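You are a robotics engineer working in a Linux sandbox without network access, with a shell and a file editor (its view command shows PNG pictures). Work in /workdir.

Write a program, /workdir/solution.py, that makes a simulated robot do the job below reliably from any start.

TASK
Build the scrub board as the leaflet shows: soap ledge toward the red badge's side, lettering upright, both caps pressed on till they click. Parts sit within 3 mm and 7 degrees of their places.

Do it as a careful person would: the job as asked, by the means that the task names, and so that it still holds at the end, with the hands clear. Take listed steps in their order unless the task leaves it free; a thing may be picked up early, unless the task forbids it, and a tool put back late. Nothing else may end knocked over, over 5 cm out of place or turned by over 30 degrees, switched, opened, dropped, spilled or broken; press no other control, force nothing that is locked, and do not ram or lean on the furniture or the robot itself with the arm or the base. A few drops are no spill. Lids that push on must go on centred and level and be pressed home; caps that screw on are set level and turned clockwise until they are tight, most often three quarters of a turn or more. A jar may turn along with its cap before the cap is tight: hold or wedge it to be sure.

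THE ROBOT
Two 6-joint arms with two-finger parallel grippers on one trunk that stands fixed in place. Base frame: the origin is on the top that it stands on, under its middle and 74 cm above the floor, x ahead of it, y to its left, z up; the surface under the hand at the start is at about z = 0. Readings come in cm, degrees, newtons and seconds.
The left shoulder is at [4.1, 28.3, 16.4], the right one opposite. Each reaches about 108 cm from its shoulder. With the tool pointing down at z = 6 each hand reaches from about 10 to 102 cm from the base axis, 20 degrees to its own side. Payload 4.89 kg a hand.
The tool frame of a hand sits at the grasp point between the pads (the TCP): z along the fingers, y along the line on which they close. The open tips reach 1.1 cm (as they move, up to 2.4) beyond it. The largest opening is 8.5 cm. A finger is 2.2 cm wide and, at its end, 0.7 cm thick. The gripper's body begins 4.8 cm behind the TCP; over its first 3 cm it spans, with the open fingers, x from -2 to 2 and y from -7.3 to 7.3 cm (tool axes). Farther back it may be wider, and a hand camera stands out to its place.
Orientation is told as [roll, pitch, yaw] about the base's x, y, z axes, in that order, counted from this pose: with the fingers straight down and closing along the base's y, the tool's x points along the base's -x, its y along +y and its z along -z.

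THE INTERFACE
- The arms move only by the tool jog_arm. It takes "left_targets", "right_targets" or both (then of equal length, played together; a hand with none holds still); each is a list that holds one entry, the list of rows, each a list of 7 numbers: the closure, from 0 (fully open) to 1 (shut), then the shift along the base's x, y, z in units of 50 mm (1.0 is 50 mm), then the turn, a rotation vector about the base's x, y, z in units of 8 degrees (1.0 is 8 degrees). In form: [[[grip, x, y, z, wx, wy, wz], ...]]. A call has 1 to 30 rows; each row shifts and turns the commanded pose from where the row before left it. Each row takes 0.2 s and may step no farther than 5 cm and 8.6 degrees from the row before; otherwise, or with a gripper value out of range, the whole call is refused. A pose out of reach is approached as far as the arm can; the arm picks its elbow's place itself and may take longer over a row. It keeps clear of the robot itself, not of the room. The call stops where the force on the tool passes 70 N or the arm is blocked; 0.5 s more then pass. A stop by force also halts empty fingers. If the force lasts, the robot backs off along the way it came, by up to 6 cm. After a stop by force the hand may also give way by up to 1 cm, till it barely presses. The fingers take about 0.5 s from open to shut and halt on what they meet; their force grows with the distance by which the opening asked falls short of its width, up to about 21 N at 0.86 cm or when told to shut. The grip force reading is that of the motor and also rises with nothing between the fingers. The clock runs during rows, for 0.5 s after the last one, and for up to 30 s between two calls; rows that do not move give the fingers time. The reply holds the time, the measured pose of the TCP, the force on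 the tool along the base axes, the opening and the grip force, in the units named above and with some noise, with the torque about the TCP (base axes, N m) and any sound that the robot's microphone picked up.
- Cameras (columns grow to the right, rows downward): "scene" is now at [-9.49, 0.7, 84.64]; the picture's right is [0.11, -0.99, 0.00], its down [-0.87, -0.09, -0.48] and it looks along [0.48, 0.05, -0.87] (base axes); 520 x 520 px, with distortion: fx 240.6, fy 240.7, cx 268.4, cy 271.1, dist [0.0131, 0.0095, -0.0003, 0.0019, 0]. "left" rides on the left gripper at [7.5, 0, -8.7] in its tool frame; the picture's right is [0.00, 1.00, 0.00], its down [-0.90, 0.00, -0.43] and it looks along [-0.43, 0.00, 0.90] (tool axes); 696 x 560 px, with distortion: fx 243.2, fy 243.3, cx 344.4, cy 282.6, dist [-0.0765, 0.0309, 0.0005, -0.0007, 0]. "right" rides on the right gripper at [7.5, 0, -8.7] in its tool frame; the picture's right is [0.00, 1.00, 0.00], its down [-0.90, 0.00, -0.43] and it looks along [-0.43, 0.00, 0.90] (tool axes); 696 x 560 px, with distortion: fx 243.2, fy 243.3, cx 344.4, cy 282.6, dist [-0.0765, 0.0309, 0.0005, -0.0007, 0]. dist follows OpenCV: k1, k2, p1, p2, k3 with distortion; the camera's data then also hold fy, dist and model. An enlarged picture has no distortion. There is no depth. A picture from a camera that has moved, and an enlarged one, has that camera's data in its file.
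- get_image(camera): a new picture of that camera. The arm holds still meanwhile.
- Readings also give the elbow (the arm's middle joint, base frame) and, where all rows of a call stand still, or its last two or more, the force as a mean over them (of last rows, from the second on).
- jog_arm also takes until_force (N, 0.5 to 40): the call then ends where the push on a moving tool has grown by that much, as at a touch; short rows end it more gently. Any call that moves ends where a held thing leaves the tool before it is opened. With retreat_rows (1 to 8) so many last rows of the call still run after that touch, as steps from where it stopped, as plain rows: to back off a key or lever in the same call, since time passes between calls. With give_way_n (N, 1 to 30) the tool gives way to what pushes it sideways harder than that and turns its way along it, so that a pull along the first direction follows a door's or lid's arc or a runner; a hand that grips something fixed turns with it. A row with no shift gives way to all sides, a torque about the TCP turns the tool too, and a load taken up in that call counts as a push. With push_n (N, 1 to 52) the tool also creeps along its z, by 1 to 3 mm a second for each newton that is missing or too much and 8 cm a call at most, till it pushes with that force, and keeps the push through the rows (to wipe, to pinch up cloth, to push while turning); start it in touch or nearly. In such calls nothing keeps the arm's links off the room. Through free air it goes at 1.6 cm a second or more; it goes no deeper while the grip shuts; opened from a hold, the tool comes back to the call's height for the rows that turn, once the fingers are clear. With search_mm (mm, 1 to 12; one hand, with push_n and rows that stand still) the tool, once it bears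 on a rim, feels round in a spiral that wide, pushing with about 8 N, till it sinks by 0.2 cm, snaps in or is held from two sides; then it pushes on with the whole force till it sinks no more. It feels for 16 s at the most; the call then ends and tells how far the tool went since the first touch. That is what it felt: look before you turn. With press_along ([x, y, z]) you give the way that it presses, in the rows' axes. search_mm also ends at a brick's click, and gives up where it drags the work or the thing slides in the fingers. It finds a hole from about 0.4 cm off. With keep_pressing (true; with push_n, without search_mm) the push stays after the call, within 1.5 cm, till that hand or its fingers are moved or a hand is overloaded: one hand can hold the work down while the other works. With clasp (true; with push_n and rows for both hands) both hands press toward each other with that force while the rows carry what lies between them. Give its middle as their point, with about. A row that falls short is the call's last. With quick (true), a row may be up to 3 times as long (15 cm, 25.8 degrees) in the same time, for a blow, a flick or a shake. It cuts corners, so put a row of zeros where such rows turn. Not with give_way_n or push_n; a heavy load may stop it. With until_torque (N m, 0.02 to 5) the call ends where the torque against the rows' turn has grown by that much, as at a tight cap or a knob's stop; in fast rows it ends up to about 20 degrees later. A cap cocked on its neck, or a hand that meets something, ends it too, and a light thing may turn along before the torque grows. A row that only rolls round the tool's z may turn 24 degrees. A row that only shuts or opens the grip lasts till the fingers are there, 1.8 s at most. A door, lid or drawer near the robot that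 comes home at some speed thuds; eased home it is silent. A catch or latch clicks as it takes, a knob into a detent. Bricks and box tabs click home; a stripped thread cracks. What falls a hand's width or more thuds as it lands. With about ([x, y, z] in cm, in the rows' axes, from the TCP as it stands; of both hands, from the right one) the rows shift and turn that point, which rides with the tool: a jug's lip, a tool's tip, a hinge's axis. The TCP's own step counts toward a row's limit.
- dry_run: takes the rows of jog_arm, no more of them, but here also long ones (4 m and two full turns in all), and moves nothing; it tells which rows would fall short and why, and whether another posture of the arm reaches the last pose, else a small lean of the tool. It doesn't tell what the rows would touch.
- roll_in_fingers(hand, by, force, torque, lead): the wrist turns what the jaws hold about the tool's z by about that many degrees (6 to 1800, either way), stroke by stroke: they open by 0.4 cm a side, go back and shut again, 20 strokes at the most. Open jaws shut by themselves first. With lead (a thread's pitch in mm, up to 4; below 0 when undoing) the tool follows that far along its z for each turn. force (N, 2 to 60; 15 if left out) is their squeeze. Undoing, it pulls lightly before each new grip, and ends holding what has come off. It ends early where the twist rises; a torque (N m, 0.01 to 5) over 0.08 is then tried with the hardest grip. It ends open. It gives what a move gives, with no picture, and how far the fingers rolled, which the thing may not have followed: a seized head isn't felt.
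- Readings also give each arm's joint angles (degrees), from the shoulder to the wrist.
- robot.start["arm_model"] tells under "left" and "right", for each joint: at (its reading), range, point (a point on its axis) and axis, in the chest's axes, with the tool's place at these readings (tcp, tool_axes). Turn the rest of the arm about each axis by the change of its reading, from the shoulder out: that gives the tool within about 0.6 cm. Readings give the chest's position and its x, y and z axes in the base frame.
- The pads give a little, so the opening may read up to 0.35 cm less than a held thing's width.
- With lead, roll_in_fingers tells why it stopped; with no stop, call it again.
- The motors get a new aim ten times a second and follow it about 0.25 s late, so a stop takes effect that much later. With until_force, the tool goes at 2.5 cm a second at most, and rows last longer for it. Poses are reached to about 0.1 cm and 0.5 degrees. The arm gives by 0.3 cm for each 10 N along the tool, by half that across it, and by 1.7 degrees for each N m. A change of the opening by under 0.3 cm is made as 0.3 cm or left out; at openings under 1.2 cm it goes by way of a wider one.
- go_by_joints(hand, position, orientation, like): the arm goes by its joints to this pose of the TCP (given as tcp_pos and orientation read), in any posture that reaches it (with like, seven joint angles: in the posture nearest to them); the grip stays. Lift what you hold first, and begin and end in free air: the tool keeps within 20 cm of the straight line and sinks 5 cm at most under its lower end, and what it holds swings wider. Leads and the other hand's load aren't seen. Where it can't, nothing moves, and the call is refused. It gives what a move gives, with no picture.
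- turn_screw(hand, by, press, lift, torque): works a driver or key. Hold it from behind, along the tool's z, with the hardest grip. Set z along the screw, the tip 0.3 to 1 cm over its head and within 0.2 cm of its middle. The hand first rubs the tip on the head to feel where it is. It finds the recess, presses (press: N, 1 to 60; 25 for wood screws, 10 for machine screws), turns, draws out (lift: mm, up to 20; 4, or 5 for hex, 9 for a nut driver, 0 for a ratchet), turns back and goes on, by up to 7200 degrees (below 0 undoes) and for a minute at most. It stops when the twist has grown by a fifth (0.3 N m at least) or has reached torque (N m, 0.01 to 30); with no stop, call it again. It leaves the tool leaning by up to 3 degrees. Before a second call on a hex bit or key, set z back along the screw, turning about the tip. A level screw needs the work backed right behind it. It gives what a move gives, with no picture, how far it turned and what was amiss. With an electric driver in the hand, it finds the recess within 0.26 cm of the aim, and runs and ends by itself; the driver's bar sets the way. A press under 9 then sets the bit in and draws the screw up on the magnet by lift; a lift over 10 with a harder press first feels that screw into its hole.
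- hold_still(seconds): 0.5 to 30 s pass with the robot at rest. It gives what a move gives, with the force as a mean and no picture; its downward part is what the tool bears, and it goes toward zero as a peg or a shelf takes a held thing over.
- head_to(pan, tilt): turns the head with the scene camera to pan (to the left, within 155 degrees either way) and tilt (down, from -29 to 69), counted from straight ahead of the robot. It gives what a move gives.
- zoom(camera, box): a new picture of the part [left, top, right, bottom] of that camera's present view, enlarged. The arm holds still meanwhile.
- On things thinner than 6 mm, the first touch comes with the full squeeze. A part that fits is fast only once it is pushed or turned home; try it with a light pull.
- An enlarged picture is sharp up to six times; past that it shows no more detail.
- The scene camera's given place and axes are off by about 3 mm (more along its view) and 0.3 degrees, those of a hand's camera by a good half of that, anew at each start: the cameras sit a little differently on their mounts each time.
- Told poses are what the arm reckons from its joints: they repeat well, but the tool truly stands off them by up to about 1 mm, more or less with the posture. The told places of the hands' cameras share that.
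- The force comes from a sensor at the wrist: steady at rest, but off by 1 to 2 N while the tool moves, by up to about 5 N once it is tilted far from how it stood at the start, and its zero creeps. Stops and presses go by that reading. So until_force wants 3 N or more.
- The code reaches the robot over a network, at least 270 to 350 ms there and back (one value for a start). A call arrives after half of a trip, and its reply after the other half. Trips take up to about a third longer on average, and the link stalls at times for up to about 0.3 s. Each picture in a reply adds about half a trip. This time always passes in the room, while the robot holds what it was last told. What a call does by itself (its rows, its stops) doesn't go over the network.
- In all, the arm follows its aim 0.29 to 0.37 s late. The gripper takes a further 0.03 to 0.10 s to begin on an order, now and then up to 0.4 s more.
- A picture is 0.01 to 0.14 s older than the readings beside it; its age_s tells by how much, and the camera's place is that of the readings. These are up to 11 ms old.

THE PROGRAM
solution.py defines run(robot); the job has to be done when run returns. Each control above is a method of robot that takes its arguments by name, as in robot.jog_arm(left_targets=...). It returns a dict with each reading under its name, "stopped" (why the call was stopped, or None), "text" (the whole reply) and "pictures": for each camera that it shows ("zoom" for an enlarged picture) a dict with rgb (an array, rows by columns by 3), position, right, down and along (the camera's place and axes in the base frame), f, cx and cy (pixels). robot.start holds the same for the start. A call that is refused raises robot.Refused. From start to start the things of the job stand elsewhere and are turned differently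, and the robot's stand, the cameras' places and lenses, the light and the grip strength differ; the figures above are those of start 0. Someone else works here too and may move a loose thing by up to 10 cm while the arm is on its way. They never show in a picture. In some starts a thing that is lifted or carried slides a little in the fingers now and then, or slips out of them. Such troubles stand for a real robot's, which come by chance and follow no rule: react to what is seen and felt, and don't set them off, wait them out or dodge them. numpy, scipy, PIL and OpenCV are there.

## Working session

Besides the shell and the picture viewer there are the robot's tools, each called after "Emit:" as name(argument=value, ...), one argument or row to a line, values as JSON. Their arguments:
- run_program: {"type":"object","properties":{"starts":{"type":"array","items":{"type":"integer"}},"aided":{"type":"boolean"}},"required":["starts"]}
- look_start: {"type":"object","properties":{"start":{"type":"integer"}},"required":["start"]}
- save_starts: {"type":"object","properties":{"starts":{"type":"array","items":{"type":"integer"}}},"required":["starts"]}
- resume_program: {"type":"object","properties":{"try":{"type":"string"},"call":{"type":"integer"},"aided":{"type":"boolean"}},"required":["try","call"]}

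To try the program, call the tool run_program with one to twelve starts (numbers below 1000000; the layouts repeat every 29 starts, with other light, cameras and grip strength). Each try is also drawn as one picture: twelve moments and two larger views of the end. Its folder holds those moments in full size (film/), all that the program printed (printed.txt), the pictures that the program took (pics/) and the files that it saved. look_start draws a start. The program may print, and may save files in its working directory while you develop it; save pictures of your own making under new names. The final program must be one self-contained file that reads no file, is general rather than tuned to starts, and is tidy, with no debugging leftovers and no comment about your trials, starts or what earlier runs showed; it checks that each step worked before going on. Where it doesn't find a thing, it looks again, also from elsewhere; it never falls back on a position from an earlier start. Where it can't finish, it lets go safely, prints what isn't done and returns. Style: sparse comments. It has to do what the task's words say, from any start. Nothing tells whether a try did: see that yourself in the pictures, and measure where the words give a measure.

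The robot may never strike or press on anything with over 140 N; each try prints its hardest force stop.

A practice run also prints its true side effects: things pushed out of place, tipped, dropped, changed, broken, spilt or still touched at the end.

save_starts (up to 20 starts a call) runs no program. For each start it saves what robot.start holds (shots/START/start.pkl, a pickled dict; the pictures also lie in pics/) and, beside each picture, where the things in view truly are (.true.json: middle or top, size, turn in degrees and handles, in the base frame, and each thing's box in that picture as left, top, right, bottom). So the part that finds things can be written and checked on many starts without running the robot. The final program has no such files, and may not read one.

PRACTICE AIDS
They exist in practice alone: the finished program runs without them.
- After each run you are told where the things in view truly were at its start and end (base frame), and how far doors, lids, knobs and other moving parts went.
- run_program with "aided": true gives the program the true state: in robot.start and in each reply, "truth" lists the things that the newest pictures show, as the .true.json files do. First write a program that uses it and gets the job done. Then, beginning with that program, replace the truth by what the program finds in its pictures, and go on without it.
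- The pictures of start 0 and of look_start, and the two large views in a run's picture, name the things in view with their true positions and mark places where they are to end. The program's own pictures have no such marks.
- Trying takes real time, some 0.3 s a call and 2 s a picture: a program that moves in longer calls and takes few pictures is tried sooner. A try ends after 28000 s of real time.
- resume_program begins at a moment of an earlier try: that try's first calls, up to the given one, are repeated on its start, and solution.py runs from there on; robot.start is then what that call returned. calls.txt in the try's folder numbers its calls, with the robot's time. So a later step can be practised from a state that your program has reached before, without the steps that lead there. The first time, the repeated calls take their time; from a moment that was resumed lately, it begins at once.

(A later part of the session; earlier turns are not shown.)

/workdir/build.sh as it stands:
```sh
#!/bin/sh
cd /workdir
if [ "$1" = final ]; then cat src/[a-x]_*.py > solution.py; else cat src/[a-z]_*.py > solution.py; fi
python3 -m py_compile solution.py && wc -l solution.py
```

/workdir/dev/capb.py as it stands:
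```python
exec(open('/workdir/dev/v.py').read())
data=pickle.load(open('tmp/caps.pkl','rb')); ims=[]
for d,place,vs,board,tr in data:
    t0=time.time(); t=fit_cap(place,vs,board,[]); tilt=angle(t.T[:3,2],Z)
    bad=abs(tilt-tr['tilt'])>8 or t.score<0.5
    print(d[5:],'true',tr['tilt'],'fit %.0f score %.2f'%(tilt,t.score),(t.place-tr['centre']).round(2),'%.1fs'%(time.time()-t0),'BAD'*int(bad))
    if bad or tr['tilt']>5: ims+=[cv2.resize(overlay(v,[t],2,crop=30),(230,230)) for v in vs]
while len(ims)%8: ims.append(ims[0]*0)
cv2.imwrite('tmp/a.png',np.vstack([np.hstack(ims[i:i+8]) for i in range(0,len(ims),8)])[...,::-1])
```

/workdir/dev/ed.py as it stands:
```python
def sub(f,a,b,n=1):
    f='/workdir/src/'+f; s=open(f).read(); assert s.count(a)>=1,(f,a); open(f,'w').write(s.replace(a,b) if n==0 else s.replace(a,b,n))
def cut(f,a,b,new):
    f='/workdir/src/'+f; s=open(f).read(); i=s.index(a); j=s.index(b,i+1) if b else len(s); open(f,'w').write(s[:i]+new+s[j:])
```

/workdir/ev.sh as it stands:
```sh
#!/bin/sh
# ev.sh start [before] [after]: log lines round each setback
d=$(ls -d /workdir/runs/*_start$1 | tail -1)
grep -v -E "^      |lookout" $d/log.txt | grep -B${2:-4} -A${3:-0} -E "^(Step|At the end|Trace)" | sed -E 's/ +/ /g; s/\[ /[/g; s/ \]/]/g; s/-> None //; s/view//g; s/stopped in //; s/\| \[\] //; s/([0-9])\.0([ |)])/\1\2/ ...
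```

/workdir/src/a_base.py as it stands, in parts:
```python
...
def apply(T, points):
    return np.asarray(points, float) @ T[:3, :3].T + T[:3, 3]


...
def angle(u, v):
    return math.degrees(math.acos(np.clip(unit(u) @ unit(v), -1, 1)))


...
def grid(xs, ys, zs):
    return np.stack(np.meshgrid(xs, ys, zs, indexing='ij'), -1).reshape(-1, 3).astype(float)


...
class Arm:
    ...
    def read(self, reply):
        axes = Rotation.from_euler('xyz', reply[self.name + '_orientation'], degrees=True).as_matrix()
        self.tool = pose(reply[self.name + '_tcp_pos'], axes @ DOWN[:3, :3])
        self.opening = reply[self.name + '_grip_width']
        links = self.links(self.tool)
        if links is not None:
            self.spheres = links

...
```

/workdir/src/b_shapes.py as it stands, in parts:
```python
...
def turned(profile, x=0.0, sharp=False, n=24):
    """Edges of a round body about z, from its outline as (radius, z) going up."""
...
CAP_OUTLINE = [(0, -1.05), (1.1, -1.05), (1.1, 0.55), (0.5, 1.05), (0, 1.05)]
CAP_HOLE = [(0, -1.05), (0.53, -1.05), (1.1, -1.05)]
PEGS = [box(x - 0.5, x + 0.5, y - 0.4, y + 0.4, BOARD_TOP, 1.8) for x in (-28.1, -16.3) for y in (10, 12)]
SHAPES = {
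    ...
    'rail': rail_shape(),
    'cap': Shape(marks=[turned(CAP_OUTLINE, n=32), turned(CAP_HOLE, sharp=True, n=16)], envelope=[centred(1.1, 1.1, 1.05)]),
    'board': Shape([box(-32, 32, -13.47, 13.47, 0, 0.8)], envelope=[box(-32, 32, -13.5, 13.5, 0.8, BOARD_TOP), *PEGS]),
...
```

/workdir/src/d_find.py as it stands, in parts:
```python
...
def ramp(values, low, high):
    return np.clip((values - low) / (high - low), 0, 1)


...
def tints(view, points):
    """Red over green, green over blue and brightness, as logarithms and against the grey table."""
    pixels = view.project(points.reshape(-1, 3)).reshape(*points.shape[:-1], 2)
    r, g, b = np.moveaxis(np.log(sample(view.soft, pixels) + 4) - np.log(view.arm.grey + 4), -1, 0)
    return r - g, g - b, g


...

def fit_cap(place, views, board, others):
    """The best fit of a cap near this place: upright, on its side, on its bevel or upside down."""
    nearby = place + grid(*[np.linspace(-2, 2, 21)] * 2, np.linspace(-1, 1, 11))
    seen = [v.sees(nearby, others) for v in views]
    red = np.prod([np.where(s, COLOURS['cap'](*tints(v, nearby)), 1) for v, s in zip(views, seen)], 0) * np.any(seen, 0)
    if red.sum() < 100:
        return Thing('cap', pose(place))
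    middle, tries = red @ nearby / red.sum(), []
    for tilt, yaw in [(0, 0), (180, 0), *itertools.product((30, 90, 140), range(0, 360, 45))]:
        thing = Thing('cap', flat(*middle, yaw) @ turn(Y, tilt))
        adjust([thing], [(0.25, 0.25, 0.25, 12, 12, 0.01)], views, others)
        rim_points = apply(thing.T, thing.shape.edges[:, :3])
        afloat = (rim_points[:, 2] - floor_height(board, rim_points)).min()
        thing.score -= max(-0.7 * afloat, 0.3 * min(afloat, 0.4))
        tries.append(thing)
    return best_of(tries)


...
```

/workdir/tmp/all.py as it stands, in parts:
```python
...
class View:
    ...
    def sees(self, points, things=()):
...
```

```bash
cd /workdir && cat > tmp/e1.py <<'EOF'
exec(open('dev/ed.py').read())
sub('b_shapes.py',", turned(CAP_HOLE, sharp=True, n=16)]","]")
sub('b_shapes.py',"CAP_HOLE = [(0, -1.05), (0.53, -1.05), (1.1, -1.05)]\n","")
sub('d_find.py',"""        thing.score -= max(-0.7 * afloat, 0.3 * min(afloat, 0.4))
""","""        thing.score -= max(-0.7 * afloat, 0.3 * min(afloat, 0.4)) + 0.25 * wrong_end(thing, views, others)
""")
sub('d_find.py',"def fit_cap(place",'''def wrong_end(cap, views, others):
    """From 0 to 1, how much the views show a dark hole in this cap's top, or none in its open end."""
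    def redness(view, points):
        red_over_green, _, green = tints(view, apply(cap.T, points))
        return red_over_green + green

    wrong = [0.0]
    for view, end in itertools.product(views, (-1, 1)):
        middle = grid([-0.15, 0.15], [-0.15, 0.15], [1.05 * end])
        if angle(end * cap.T[:3, 2], view.eye - cap.place) < 70 and view.sees(apply(cap.T, middle), others).all():
            body = np.percentile(redness(view, grid(*[np.linspace(-0.7, 0.7, 5)] * 3)), 70)
            dark = ramp(body - redness(view, middle).mean(), 0.25, 0.6)
            wrong.append(dark if end > 0 else 1 - dark)
    return max(wrong)


def fit_cap(place''')
EOF
python3 tmp/e1.py; ./build.sh; python3 dev/capb.py | cut -c5-; python3 tmp/q3.py | tail -2
```

```text
1781 solution.py
start204 true 0 fit 0 score 0.72 [0.06 0.05 0.02] 0.4s 
start204 true 0 fit 0 score 0.72 [0.04 0.05 0.08] 0.4s 
start208 true 0 fit 0 score 0.80 [ 0.06 -0.06  0.03] 0.4s 
start208 true 0 fit 0 score 0.81 [ 0.08 -0.01  0.  ] 0.4s 
start211 true 0 fit 1 score 0.53 [-0.07 -0.01  0.03] 0.4s 
start231 true 0 fit 0 score 0.62 [0.03 0.01 0.16] 0.4s 
start231 true 0 fit 0 score 0.82 [-0.07  0.04  0.15] 0.4s 
start241 true 0 fit 0 score 0.77 [-0.04  0.09  0.04] 0.4s 
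start241 true 88 fit 87 score 0.68 [0.   0.01 0.08] 0.4s 
start241 true 88 fit 89 score 0.64 [-0.01  0.04 -0.05] 0.4s 
start241 true 0 fit 0 score 0.81 [-0.06 -0.04  0.03] 0.4s 
start242 true 0 fit 0 score 0.69 [ 0.14  0.05 -0.04] 0.4s 
start242 true 180 fit 180 score 0.74 [ 0.11 -0.01 -0.12] 0.4s 
start242 true 88 fit 89 score 0.66 [ 0.02 -0.15  0.02] 0.4s 
start242 true 88 fit 88 score 0.68 [ 0.01 -0.05  0.09] 0.4s 
start242 true 88 fit 88 score 0.65 [ 0.1  -0.08 -0.  ] 0.4s 
start242 true 86 fit 86 score 0.52 [ 0.07 -0.01  0.12] 0.4s 
start242 true 88 fit 88 score 0.60 [ 0.19  0.09 -0.  ] 0.4s 
start242 true 0 fit 0 score 0.66 [ 0.1  -0.1   0.03] 0.4s 
start242 true 0 fit 0 score 0.87 [ 0.11 -0.01 -0.01] 0.4s 
start252 true 0 fit 1 score 0.52 [-0.05  0.15 -0.03] 0.4s 
start252 true 141 fit 140 score 0.69 [0.   0.15 0.01] 0.4s 
0.6919792842700169 (42.60 -14.65 1.21) ypr [ 180.    39.6 -179.6]
('right', '(0.00 0.00 -2.45) ypr [0. 0. 0.]', 4.2, False) 0.37154531478881836
```

Emit:
run_program(
  starts=[235,244,252,256,251,253,205,215],
  aided=true,
)

```text
start 235: the program ran to its end; ended at 1558 s after 661 calls; force stops 0; side effects: none; picture: runs/019_start235/film.png
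truly, at the start (base frame, cm): scrub board frame middle [37.4, 3.3, 14.0], turned -90.0 degrees; zinc slat middle [13.4, 28.5, 1.0], turned 8.0 degrees; zinc slat middle [32.1, -18.9, 1.9], turned -90.0 degrees; zinc slat middle [37.6, 25.5, 1.9], turned -90.0 degrees; zinc slat middle [26.5, -18.9, 1.9], turned -90.0 degrees; wooden slat middle [32.2, 25.5, 1.9], turned -90.0 degrees; wooden slat middle [37.7, -18.9, 1.9], turned -90.0 degrees; wooden slat middle [43.0, 25.4, 1.9], turned -90.0 degrees; soap ledge middle [45.6, -19.0, 1.9], turned -90.0 degrees; head panel middle [45.8, 29.4, 3.1], turned 90.0 degrees; crown rail middle [15.7, -6.9, 0.7], turned -101.0 degrees; dowel cap middle [54.7, 8.6, 1.1], turned 73.0 degrees; dowel cap middle [50.5, 13.0, 2.0], turned -66.0 degrees; scrubber parts board middle [37.4, 3.3, 0.9], turned -90.0 degrees; scrub board leaflet middle [64.0, -28.8, 13.3], turned -93.0 degrees
truly, at the end (base frame, cm): scrub board frame middle [37.4, 3.3, 14.0], turned -90.0 degrees; zinc slat middle [37.4, 3.3, 11.5], turned -90.0 degrees; zinc slat middle [37.4, 3.3, 9.5], turned -90.0 degrees; zinc slat middle [37.4, 3.3, 5.5], turned -90.0 degrees; zinc slat middle [37.4, 3.3, 7.5], turned -90.0 degrees; wooden slat middle [37.4, 3.3, 15.5], turned -90.0 degrees; wooden slat middle [37.4, 3.3, 13.5], turned -91.0 degrees; wooden slat middle [37.4, 3.3, 17.5], turned -90.0 degrees; soap ledge middle [36.3, 3.4, 19.4], turned -90.0 degrees; head panel middle [37.5, 3.3, 22.1], turned -90.0 degrees; crown rail middle [37.4, 3.3, 25.2], turned 90.0 degrees; dowel cap middle [37.3, -5.9, 27.0], turned 123.0 degrees; dowel cap middle [37.3, 12.6, 27.5], turned -85.0 degrees; folded orange t-shirt middle [35.1, 64.0, 3.1], turned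 -89.0 degrees; folded orange t-shirt middle [36.1, 64.4, 1.0], turned -91.0 degrees; scrub board leaflet middle [64.0, -28.8, 13.3], turned -93.0 degrees
Step 1: the grip on the zinc failed.
Step 2: the zinc is not in its seat.
Step 7: the wood slipped out.
Step 9: the panel slipped out.
Step 12: the cap is not in its seat.
Step 12: no cap can be picked up.
Step 12: no cap can be picked up.
Not done: cap
cpu 241 MB 531

start 244: the program ran to its end; ended at 1453 s after 573 calls; force stops 0; side effects: none; picture: runs/019_start244/film.png
truly, at the start (base frame, cm): scrub board frame middle [36.2, 4.3, 14.0], turned -91.0 degrees; zinc slat middle [17.0, 30.4, 1.5], turned -157.0 degrees; zinc slat middle [30.7, -17.8, 1.9], turned -91.0 degrees; zinc slat middle [36.5, 26.5, 1.9], turned -91.0 degrees; zinc slat middle [25.1, -17.8, 1.9], turned -91.0 degrees; wooden slat middle [33.2, 24.8, 1.9], turned 85.0 degrees; wooden slat middle [36.3, -17.9, 1.9], turned -91.0 degrees; wooden slat middle [41.9, 26.4, 1.9], turned -91.0 degrees; soap ledge middle [44.3, -18.0, 1.9], turned -91.0 degrees; head panel middle [47.5, 26.3, 3.1], turned -91.0 degrees; crown rail middle [17.1, 1.5, 1.3], turned -177.0 degrees; dowel cap middle [51.0, -15.8, 1.1], turned 97.0 degrees; dowel cap middle [30.6, 1.4, 2.0], turned -91.0 degrees; scrub board leaflet middle [63.9, -31.4, 13.3], turned -93.0 degrees; scrubber parts board middle [36.2, 4.3, 0.9], turned -91.0 degrees
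truly, at the end (base frame, cm): scrub board frame middle [35.5, 5.0, 14.0], turned -96.0 degrees; zinc slat middle [35.4, 5.0, 11.5], turned 84.0 degrees; zinc slat middle [35.5, 4.9, 5.5], turned -96.0 degrees; zinc slat middle [35.4, 5.0, 9.5], turned -96.0 degrees; zinc slat middle [35.4, 4.9, 7.5], turned -96.0 degrees; wooden slat middle [35.4, 4.9, 13.5], turned -96.0 degrees; wooden slat middle [35.5, 5.0, 15.5], turned -96.0 degrees; wooden slat middle [35.4, 5.0, 17.5], turned -96.0 degrees; soap ledge middle [34.3, 5.1, 19.4], turned -96.0 degrees; head panel middle [35.4, 5.0, 22.1], turned -96.0 degrees; crown rail middle [35.5, 4.9, 25.2], turned 84.0 degrees; dowel cap middle [34.5, -4.1, 27.0], turned -109.0 degrees; dowel cap middle [36.5, 14.0, 27.0], turned -82.0 degrees; scrub board leaflet middle [63.9, -31.4, 13.3], turned -93.0 degrees
Step 1: the zinc slipped out.
Step 5: the frame is no longer where it was.
The scrub board is built.
cpu 287 MB 492

start 252: the program ran to its end; ended at 1141 s after 428 calls; force stops 0; side effects: none; picture: runs/019_start252/film.png
truly, at the start (base frame, cm): scrub board frame middle [25.5, 2.3, 14.0], turned -88.0 degrees; zinc slat middle [9.5, 26.5, 1.7], turned 39.0 degrees; zinc slat middle [21.0, -20.0, 1.9], turned -88.0 degrees; zinc slat middle [24.7, 34.0, 1.9], turned 93.0 degrees; zinc slat middle [15.4, -20.2, 1.9], turned -88.0 degrees; wooden slat middle [19.4, 24.3, 1.9], turned -88.0 degrees; wooden slat middle [26.6, -19.9, 1.9], turned -88.0 degrees; wooden slat middle [30.2, 24.7, 1.9], turned -88.0 degrees; soap ledge middle [34.5, -19.6, 1.9], turned -88.0 degrees; head panel middle [42.6, 17.9, 0.6], turned -99.0 degrees; crown rail middle [14.5, 2.0, 1.6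], turned -88.0 degrees; dowel cap middle [42.6, -14.8, 1.2], turned -148.0 degrees; dowel cap middle [36.5, 3.3, 2.0], turned -90.0 degrees; scrub board leaflet middle [53.8, -28.4, 13.3], turned -88.0 degrees; black peg middle [50.7, 59.0, 0.8], turned -82.0 degrees; teal peg middle [50.7, 65.5, 0.8], turned -96.0 degrees
truly, at the end (base frame, cm): scrub board frame middle [25.5, 2.3, 14.0], turned -88.0 degrees; zinc slat middle [25.5, 2.3, 11.5], turned 92.0 degrees; zinc slat middle [25.5, 2.4, 5.5], turned -89.0 degrees; zinc slat middle [25.5, 2.3, 9.5], turned 92.0 degrees; zinc slat middle [25.5, 2.3, 7.5], turned -88.0 degrees; wooden slat middle [25.5, 2.4, 13.5], turned -88.0 degrees; wooden slat middle [25.5, 2.4, 15.5], turned -88.0 degrees; soap ledge middle [24.3, 2.4, 19.4], turned -88.0 degrees; head panel middle [25.5, 2.4, 22.1], turned 92.0 degrees; crown rail middle [25.5, 2.3, 25.2], turned 91.0 degrees; dowel cap middle [25.2, 11.5, 27.0], turned -108.0 degrees; dowel cap middle [25.8, -6.8, 27.0], turned -119.0 degrees; scrub board leaflet middle [53.8, -28.4, 13.3], turned -88.0 degrees; black peg middle [50.7, 59.0, 0.8], turned -82.0 degrees; folded orange t-shirt middle [25.1, 64.0, 3.1], turned -89.0 degrees; folded orange t-shirt middle [26.1, 64.4, 1.0], turned -91.0 degrees
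The scrub board is built.
cpu 145 MB 332

start 256: the program ran to its end; ended at 1135 s after 467 calls; force stops 0; side effects: none; picture: runs/019_start256/film.png
truly, at the start (base frame, cm): scrub board frame middle [32.1, 8.0, 14.0], turned -90.0 degrees; zinc slat middle [15.6, 27.4, 1.7], turned 14.0 degrees; zinc slat middle [26.9, -14.2, 1.9], turned -90.0 degrees; zinc slat middle [32.1, 30.2, 1.9], turned -90.0 degrees; zinc slat middle [21.3, -14.2, 1.9], turned -90.0 degrees; wooden slat middle [17.6, 20.5, 1.8], turned -179.0 degrees; wooden slat middle [32.5, -14.2, 1.9], turned -90.0 degrees; wooden slat middle [42.6, 31.6, 1.9], turned 129.0 degrees; soap ledge middle [40.4, -14.2, 1.9], turned -90.0 degrees; head panel middle [46.5, 16.1, 3.0], turned -140.0 degrees; crown rail middle [11.8, -5.2, 0.7], turned -107.0 degrees; dowel cap middle [17.1, 11.6, 1.1], turned -98.0 degrees; dowel cap middle [45.2, -10.3, 2.0], turned -112.0 degrees; scrub board leaflet middle [59.3, -21.4, 13.3], turned -88.0 degrees; scrubber parts board middle [32.1, 8.0, 0.9], turned -90.0 degrees
truly, at the end (base frame, cm): scrub board frame middle [32.1, 8.0, 14.0], turned -90.0 degrees; zinc slat middle [32.1, 8.0, 11.5], turned -90.0 degrees; zinc slat middle [32.1, 8.0, 7.5], turned -90.0 degrees; zinc slat middle [32.0, 8.0, 9.5], turned 90.0 degrees; zinc slat middle [32.1, 8.0, 5.5], turned -90.0 degrees; wooden slat middle [17.6, 20.5, 1.8], turned -179.0 degrees; wooden slat middle [32.1, 8.0, 15.5], turned -90.0 degrees; wooden slat middle [32.1, 8.0, 13.5], turned 90.0 degrees; soap ledge middle [40.4, -14.2, 1.9], turned -90.0 degrees; head panel middle [46.6, 16.1, 3.0], turned -140.0 degrees; crown rail middle [11.8, -5.2, 0.7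], turned -107.0 degrees; dowel cap middle [17.1, 11.6, 1.1], turned -98.0 degrees; dowel cap middle [45.2, -10.3, 2.0], turned -112.0 degrees; scrub board leaflet middle [59.3, -21.4, 13.3], turned -88.0 degrees
Step 2: the zinc is no longer where it was.
Step 7: no wood can be picked up.
Step 7: no wood can be picked up.
Step 7: no wood can be picked up.
Step 7: no wood can be picked up.
Step 7: the wood is not where it was.
Step 7: no wood can be picked up.
Not done: wood, ledge, panel, rail, cap, cap
cpu 152 MB 508

start 251: the program ran to its end; ended at 963 s after 390 calls; force stops 0; side effects: none; picture: runs/019_start251/film.png
truly, at the start (base frame, cm): scrub board frame middle [37.1, 3.0, 14.0], turned -90.0 degrees; zinc slat middle [19.0, 21.7, 1.6], turned 9.0 degrees; zinc slat middle [31.9, -19.2, 1.9], turned -90.0 degrees; zinc slat middle [37.1, 25.2, 1.9], turned -90.0 degrees; zinc slat middle [26.3, -19.2, 1.9], turned -90.0 degrees; wooden slat middle [31.7, 25.2, 1.9], turned -90.0 degrees; wooden slat middle [37.5, -19.2, 1.9], turned -90.0 degrees; wooden slat middle [40.0, 30.0, 1.9], turned 92.0 degrees; soap ledge middle [45.4, -19.2, 1.9], turned -90.0 degrees; head panel middle [52.0, 20.0, 2.9], turned 46.0 degrees; crown rail middle [22.4, 1.3, 1.4], turned 81.0 degrees; dowel cap middle [50.2, -0.6, 2.0], turned 85.0 degrees; dowel cap middle [31.5, 0.0, 2.0], turned -90.0 degrees; scrap tray middle [60.0, 20.5, 70.4], turned -90.0 degrees; filter board middle [60.0, -2.0, 68.5], turned -90.0 degrees; scrubber parts board middle [37.1, 3.0, 0.9], turned -90.0 degrees
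truly, at the end (base frame, cm): scrub board frame middle [37.1, 3.0, 14.0], turned -90.0 degrees; zinc slat middle [37.1, 3.1, 9.5], turned -90.0 degrees; zinc slat middle [37.1, 3.0, 5.5], turned -90.0 degrees; zinc slat middle [37.1, 3.0, 11.5], turned -90.0 degrees; zinc slat middle [37.1, 3.0, 7.5], turned -90.0 degrees; wooden slat middle [37.1, 3.0, 17.5], turned -90.0 degrees; wooden slat middle [37.1, 3.0, 15.5], turned -90.0 degrees; wooden slat middle [37.1, 3.0, 13.5], turned -90.0 degrees; soap ledge middle [36.0, 3.1, 19.4], turned -90.0 degrees; head panel middle [37.0, 3.0, 22.1], turned -90.0 degrees; crown rail middle [37.1, 3.0, 25.2], turned 90.0 degrees; dowel cap middle [37.1, 12.2, 27.0], turned 116.0 degrees; dowel cap middle [37.1, -6.1, 27.1], turned -92.0 degrees; folded orange t-shirt middle [35.1, 64.0, 3.1], turned -89.0 degrees; folded orange t-shirt middle [36.1, 64.4, 1.0], turned -91.0 degrees; scrub board leaflet middle [62.2, -27.1, 13.3], turned -90.0 degrees
Step 6: the wood is no longer where it was.
The scrub board is built.
cpu 142 MB 497

start 253: the program ran to its end; ended at 1730 s after 574 calls; force stops 0; side effects: none; picture: runs/019_start253/film.png
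truly, at the start (base frame, cm): scrub board frame middle [26.3, 3.6, 14.0], turned -88.0 degrees; zinc slat middle [4.3, 21.7, 1.0], turned -113.0 degrees; zinc slat middle [22.1, -18.8, 1.9], turned -88.0 degrees; zinc slat middle [25.4, 25.8, 1.9], turned -88.0 degrees; zinc slat middle [16.5, -19.0, 1.9], turned -88.0 degrees; wooden slat middle [19.7, 29.6, 1.9], turned 111.0 degrees; wooden slat middle [27.7, -18.6, 1.9], turned -88.0 degrees; wooden slat middle [30.8, 26.0, 1.9], turned -88.0 degrees; soap ledge middle [35.6, -18.2, 1.9], turned -88.0 degrees; head panel middle [41.6, 26.8, 1.5], turned -52.0 degrees; crown rail middle [12.4, 1.1, 1.5], turned -89.0 degrees; dowel cap middle [20.6, 6.4, 2.0], turned -88.0 degrees; dowel cap middle [39.0, 4.6, 2.0], turned -147.0 degrees; scrub board leaflet middle [54.0, -24.9, 13.3], turned -90.0 degrees; filter board middle [50.0, -2.0, 68.5], turned -90.0 degrees; black peg middle [50.7, 59.0, 0.8], turned -82.0 degrees
truly, at the end (base frame, cm): scrub board frame middle [26.3, 3.6, 14.0], turned -88.0 degrees; zinc slat middle [26.3, 3.6, 9.5], turned -88.0 degrees; zinc slat middle [26.3, 3.6, 5.5], turned -88.0 degrees; zinc slat middle [26.4, 3.6, 11.5], turned 92.0 degrees; zinc slat middle [26.4, 3.6, 7.5], turned -88.0 degrees; wooden slat middle [26.3, 3.6, 13.5], turned -88.0 degrees; soap ledge middle [25.2, 3.5, 19.4], turned -88.0 degrees; head panel middle [26.3, 3.6, 22.1], turned 92.0 degrees; crown rail middle [12.4, 1.1, 1.4], turned -89.0 degrees; dowel cap middle [35.0, 25.0, 2.0], turned -176.0 degrees; dowel cap middle [39.0, 4.6, 2.0], turned -147.0 degrees; scrub board leaflet middle [54.0, -24.9, 13.3], turned -90.0 degrees; black peg middle [50.7, 59.0, 0.8], turned -82.0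 degrees; folded orange t-shirt middle [25.1, 64.0, 3.1], turned -89.0 degrees; folded orange t-shirt middle [26.1, 64.4, 1.0], turned -91.0 degrees; teal peg middle [50.7, 65.5, 0.8], turned -96.0 degrees
Step 10: no rail can be picked up.
Step 10: no rail can be picked up.
Step 10: no rail can be picked up.
Step 10: no rail can be picked up.
Step 10: no rail can be picked up.
Step 10: no rail can be picked up.
Step 10: no rail can be picked up.
Not done: rail, cap, cap
cpu 404 MB 442

start 205: the program ran to its end; ended at 804 s after 334 calls; force stops 0; side effects: none; picture: runs/019_start205/film.png
truly, at the start (base frame, cm): scrub board frame middle [37.1, 8.0, 14.0], turned -90.0 degrees; zinc slat middle [19.4, 23.6, 1.0], turned 85.0 degrees; zinc slat middle [31.9, -14.2, 1.9], turned -90.0 degrees; zinc slat middle [37.1, 30.2, 1.9], turned -90.0 degrees; zinc slat middle [26.3, -14.2, 1.9], turned -90.0 degrees; wooden slat middle [30.1, 38.9, 1.9], turned -63.0 degrees; wooden slat middle [37.5, -14.2, 1.9], turned -90.0 degrees; wooden slat middle [50.5, 10.2, 1.9], turned 129.0 degrees; soap ledge middle [45.4, -14.2, 1.9], turned -90.0 degrees; head panel middle [46.6, 34.8, 3.1], turned -32.0 degrees; crown rail middle [26.1, 8.0, 1.6], turned -90.0 degrees; dowel cap middle [31.5, 11.0, 2.0], turned -90.0 degrees; dowel cap middle [31.5, 5.0, 2.0], turned -90.0 degrees; scrubber parts board middle [37.1, 8.0, 0.9], turned -90.0 degrees; scrub board leaflet middle [64.1, -21.6, 13.3], turned -91.0 degrees
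truly, at the end (base frame, cm): scrub board frame middle [37.1, 8.0, 14.0], turned -90.0 degrees; zinc slat middle [37.0, 8.0, 11.5], turned 90.0 degrees; zinc slat middle [37.1, 7.9, 9.5], turned -90.0 degrees; zinc slat middle [37.1, 8.0, 7.5], turned -90.0 degrees; zinc slat middle [37.1, 8.1, 5.5], turned -90.0 degrees; wooden slat middle [37.1, 8.0, 17.5], turned -90.0 degrees; wooden slat middle [37.1, 8.0, 13.5], turned -90.0 degrees; wooden slat middle [37.1, 8.0, 15.5], turned 90.0 degrees; soap ledge middle [36.0, 8.1, 19.4], turned -90.0 degrees; head panel middle [37.1, 7.9, 22.1], turned -90.0 degrees; crown rail middle [37.1, 8.0, 25.2], turned 90.0 degrees; dowel cap middle [37.1, 17.2, 27.1], turned -93.0 degrees; dowel cap middle [37.1, -1.2, 27.1], turned -91.0 degrees; folded orange t-shirt middle [35.1, 69.0, 3.1], turned -89.0 degrees; scrub board leaflet middle [64.1, -21.6, 13.3], turned -91.0 degrees; black peg middle [60.7, 64.0, 0.8], turned -82.0 degrees
The scrub board is built.
cpu 111 MB 332

start 215: the program ran to its end; ended at 1020 s after 405 calls; force stops 0; side effects: none; picture: runs/019_start215/film.png
truly, at the start (base frame, cm): scrub board frame middle [36.2, 4.3, 14.0], turned -91.0 degrees; zinc slat middle [17.0, 30.4, 1.5], turned -157.0 degrees; zinc slat middle [30.7, -17.8, 1.9], turned -91.0 degrees; zinc slat middle [36.5, 26.5, 1.9], turned -91.0 degrees; zinc slat middle [25.1, -17.8, 1.9], turned -91.0 degrees; wooden slat middle [33.2, 24.8, 1.9], turned 85.0 degrees; wooden slat middle [36.3, -17.9, 1.9], turned -91.0 degrees; wooden slat middle [41.9, 26.4, 1.9], turned -91.0 degrees; soap ledge middle [44.3, -18.0, 1.9], turned -91.0 degrees; head panel middle [47.5, 26.3, 3.1],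 turned -91.0 degrees; crown rail middle [17.1, 1.5, 1.3], turned -177.0 degrees; dowel cap middle [51.0, -15.8, 1.1], turned 97.0 degrees; dowel cap middle [30.6, 1.4, 2.0], turned -91.0 degrees; scrub board leaflet middle [63.9, -31.4, 13.3], turned -93.0 degrees; scrap tray middle [60.0, 20.5, 70.4], turned -90.0 degrees; filter board middle [60.0, -2.0, 68.5], turned -90.0 degrees
truly, at the end (base frame, cm): scrub board frame middle [36.2, 4.3, 14.0], turned -91.0 degrees; zinc slat middle [36.2, 4.3, 11.5], turned 89.0 degrees; zinc slat middle [36.2, 4.3, 7.5], turned -91.0 degrees; zinc slat middle [36.3, 4.2, 9.5], turned -91.0 degrees; zinc slat middle [36.2, 4.3, 5.5], turned -91.0 degrees; wooden slat middle [36.2, 4.2, 15.5], turned 89.0 degrees; wooden slat middle [36.2, 4.4, 13.5], turned -91.0 degrees; wooden slat middle [36.2, 4.3, 17.5], turned -91.0 degrees; soap ledge middle [35.1, 4.3, 19.4], turned -91.0 degrees; head panel middle [36.2, 4.2, 22.1], turned -91.0 degrees; crown rail middle [36.2, 4.2, 25.2], turned 89.0 degrees; dowel cap middle [36.1, -4.9, 27.0], turned -88.0 degrees; dowel cap middle [36.3, 13.4, 27.0], turned -92.0 degrees; folded orange t-shirt middle [35.1, 64.0, 3.1], turned -89.0 degrees; folded orange t-shirt middle [36.1, 64.4, 1.0], turned -91.0 degrees; scrub board leaflet middle [63.9, -31.4, 13.3], turned -93.0 degrees
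The scrub board is built.
cpu 187 MB 327
```

```bash
cd /workdir && W=210 ./ev.sh 235 7 0 | head -70
```

```text
 #30 study_frame [frame 0.77 (37.47 3.39 0.92|89.7 -0.1 0), [0, 1, 2, 3, 4, 5, 6, 7]] frame 0.00 (37.47 3.39 0.92|-90.3 0.1 0)[[0.31 -0.1 -0.2 -0.03 0.02 0.05], [0.25 0.08 0.33 -0.03 -0.09 -0.13]]
 #34 inspect [wood 0.62 (32.05 25.66 2.32|89.6 -0.7 10.9)] -> [wood 0.71 (32.19 25.65 1.93|89.7 -0.1 0), [13, 14]] 
 #34 survey [] 
 #39 inspect [zinc 0.74 (26.49 -18.82 1.76|89.7 -0.1 0.1)] -> [zinc 0.80 (26.53 -18.79 1.71|89.6 -0.1 -0.3), [15, 16]] 
 #42 t=109 row 7 (right hand): force | z 5.25 F [-0.4, 0.5, 2.3]
Step 1: the grip on the zinc failed.
--
 #102 hold [41] zinc 0.66 (2.27 0.03 2.00|-0.2 -0.4 -180) F 0.79 (37.48 3.40 0.92|-90.3 0 0)
 #106 hold [42, 43] zinc 0.59 (2.27 0.06 1.94|-0.2 -0.8 -180) F 0.78 (37.47 3.39 0.91|-90.3 0 0)
 #109 hold [44, 45] zinc 0.60 (2.38 0.08 1.96|-0.1 -5 -180) F 0.78 (37.47 3.39 0.91|-90.3 0 0)
 #110 lower [left, (0.00 0.00 6.50|180 0 0), 7.50, 18.75] -> True 
 #110 t=258 | ['heard: thud'] | z 16.63 F [0.1, -0.2, 0.5]
 #115 seated? 46 zinc 0.13 (37.55 3.38 7.49|-90.4 0.1 0.2) F 0.76 (37.58 3.39 1.00|-90.4 0.1 0.2) -> False
 #117 seated? 47 zinc 0.06 (37.47 3.38 7.48|-90.4 0.1 -0.1) F 0.76 (37.45 3.39 0.98|-90.3 0.1 -0.1) -> False
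Step 2: the zinc is not in its seat.
--
 #293 hold [111, 112] wood 0.70 (2.30 0.06 2.03|0 -0.2 -179.5) F 0.73 (37.47 3.45 0.90|-90.3 0.2 0)
 #294 lower [left, (0.00 0.00 14.50|180 0 0), 0.00, 10.75] -> True 
 #299 seated? 113 wood 0.59 (37.54 3.40 15.52|-90.2 0 -0.3) F 0.70 (37.57 3.42 1.01|-90.3 0.1 0.2) -> True
 #303 inspect [wood 0.68 (42.83 25.61 1.97|90 0 0.2)] -> [wood 0.72 (43.02 25.59 1.87|89.7 0 0), [114, 115]] 
 #303 plan_drag [wood 0.72 (43.02 25.59 1.87|89.7 0 0)] -> [left, G[(-6.00 0.00 2.97|0 0 180) w1.3 c9.5], 3.30, 9.89, (-3.00 0.00 0.00|0 0 0)] 
 #308 take [left, wood 0.72 (43.02 25.59 1.87|89.7 0 0), G[(-6.00 0.00 2.97|0 0 180) w1.3 c9.5], 3.30, [114, 115]] open 1.33 last 0.74
 #309 t=786 row 6 (left hand): the held thing left the tool | z 5.97 F [0.4, -0.2, 0.8]
Step 7: the wood slipped out.
--
 #394 hold [150, 151] ledge 0.70 (2.37 -1.16 1.97|0.2 0.1 178.7) F 0.78 (37.57 3.31 0.94|-90.4 0.1 0.2)
 #394 t=959 row 10 (right hand): force | z 21.20 F [-0.7, -0.1, 1.0]
 #395 lower [right, (0.00 0.00 18.20|0 0 0), 0.00, 6.75] -> True 
 #400 seated? 152 ledge 0.61 (37.53 3.33 19.14|-90.4 0.1 -1.1) F 0.77 (37.56 3.36 0.94|-90.4 0.1 0.2) -> True
 #405 inspect [panel 0.79 (45.73 29.54 3.11|90.5 -0.1 0.7)] -> [panel 0.68 (45.79 29.56 3.15|90.2 -0.1 0.1), [153, 154]] 
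 #410 take [left, panel 0.68 (45.79 29.56 3.15|90.2 -0.1 0.1), G[(2.30 0.00 1.80|180 0 180) w1.2 c0.0], 3.20, [153, 154]] open 1.19 last 0.71
 #411 t=1001 row 9 (left hand): the held thing left the tool | ['heard: thud'] | z 33.53 F [-0.3, 0.1, 1.5]
Step 9: the panel slipped out.
--
 #570 take [left, cap 0.78 (50.57 13.13 2.02|0 -0.2 -0.5), G[(0.49 -0.13 1.88|165 -15 180) w2.2 c1.5], 4.20, [205, 206]] open 2.21 last 0.70
 #573 hold [208] cap 0.62 (-0.40 0.02 2.38|-180 -2.4 180) F 0.78 (37.45 3.41 0.93|-90.5 0.1 -0.1)
 #577 hold [209, 210] cap 0.65 (-0.35 0.03 2.38|180 2.4 180) F 0.76 (37.41 3.43 0.94|-90.3 0.1 -0.3)
 #577 t=1389 row 14 (left hand): force | z 29.46 F [1.0, -0.1, 1.7]
 #578 lower [left, (-9.17 0.00 26.00|60 0 0), 0.00, 1.95] -> True 
 #583 seated? 211 cap 0.35 (37.83 12.74 26.93|-90.3 -3 -2.5) F 0.66 (37.44 3.45 0.94|-89.9 0.1 -0.3) -> False
 #585 seated? 212 cap 0.30 (37.56 12.55 26.92|-90.3 -2.6 -0.3) F 0.70 (37.38 3.36 0.94|-90.3 0.1 -0.2) -> False
Step 12: the cap is not in its seat.
 #621 seated? 229 cap 0.31 (37.85 12.77 26.95|-90.4 -0.3 2.2) F 0.63 (37.46 3.42 0.94|-90.6 0.1 -0.1) -> False
 #623 seated? 230 cap 0.29 (37.48 12.54 26.92|-90.4 -2.5 -0.4) F 0.67 (37.47 3.36 0.94|-90.2 0.1 0.1) -> False
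 #623 survey [] 
Step 12: no cap can be picked up.
 #659 seated? 247 cap 0.37 (37.85 12.69 26.95|-90.3 -0.8 0.6) F 0.66 (37.43 3.40 0.94|-91 0.1 0) -> False
 #661 seated? 248 cap 0.30 (37.54 12.51 26.91|-90.3 -3 -0.3) F 0.70 (37.37 3.40 0.94|-91.1 0.1 0.1) -> False
 #661 survey [] 
Step 12: no cap can be picked up.
```

```bash
cd /workdir && W=210 ./ev.sh 244 9 0
```

```text
 #30 study_frame [frame 0.78 (36.19 4.28 0.91|89.3 0.1 0), [0, 1, 2, 3, 4, 5, 6, 7]] frame 0.00 (36.19 4.28 0.91|-90.7 -0.1 0)[[-0.1 0.07 -0.03 -0.06 -0.08 0.13], [0.11 0.12 -0.14 -0.25 -0. 0.28]]
 #34 inspect [wood 0.62 (33.12 24.84 1.74|85.2 0 0)] -> [wood 0.73 (33.20 24.81 1.91|85.3 -0.1 0), [13, 14]] 
 #38 inspect [rail 0.57 (18.24 1.55 1.28|3.2 -3.3 -0.1)] -> [rail 0.69 (17.16 1.48 1.24|3.3 -3.1 -0.4), [15, 16]] 
 #38 survey [] 
 #43 inspect [zinc 0.74 (30.69 -17.89 1.75|89.3 0 0.3)] -> [zinc 0.73 (30.78 -17.85 1.90|89.3 0 -0.2), [17, 18]] 
 #48 take [right, zinc 0.73 (30.78 -17.85 1.90|89.3 0 -0.2), G[(2.30 0.00 1.95|180 0 180) w1.3 c0.0], 3.30, [17, 18]] open 1.32 last 0.61
 #48 t=126 row 5 (right hand): the held thing left the tool | z 14.11 F [0.3, 0.2, 0.1]
Step 1: the zinc slipped out.
--
 #235 t=566 row 18 (left hand): force | z 27.73 F [-0.4, 0.6, -0.9]
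 #236 lower [left, (0.00 0.00 12.50|180 0 0), 7.20, 12.75] -> False 
 #240 hold [89] wood 0.66 (1.79 -0.04 3.92|-0.4 -34.4 -179.2) F 0.64 (36.21 4.30 0.88|-90.7 0 0.1)
 #240 t=573 row 14 (left hand): force | z 27.71 F [0.0, 0.2, -1.0]
 #241 lower [left, (0.00 0.00 12.50|180 0 0), 7.80, 12.75] -> False 
 #243 plan_set_down [left] -> (59.05 28.69 3.23|-90.7 -34.4 179.3) 
 #245 t=591 row 9 (left hand): force | z 3.53 F [0.5, 0.0, 1.3]
 #253 inspect [wood 0.00 (58.99 25.03 1.36|-91.1 -0.4 0)] -> [wood 0.75 (58.87 24.93 1.00|-91.4 -0.1 -0.2), [91, 92]] 
 #259 take [left, wood 0.75 (58.87 24.93 1.00|-91.4 -0.1 -0.2), G[(2.30 0.00 1.95|180 0 180) w1.3 c0.0], 3.30, [91, 92]] open 1.32 last 0.73
Step 5: the frame is no longer where it was.
```

```bash
cd /workdir; ls; wc -l src/*; ls runs | tail -5
```

```text
__pycache__
_m.py
build.sh
dev
ev.sh
lg.sh
m2.py
meas.py
mont.py
pics
runs
shots
solution.py
src
start0
tab.py
tab2.py
tab3.py
tmp
  239 src/a_base.py
  147 src/b_shapes.py
  175 src/c_vision.py
  296 src/d_find.py
  343 src/e_room.py
  500 src/f_job.py
   81 src/z_dev.py
 1781 total
019_start244
019_start251
019_start252
019_start253
019_start256
```

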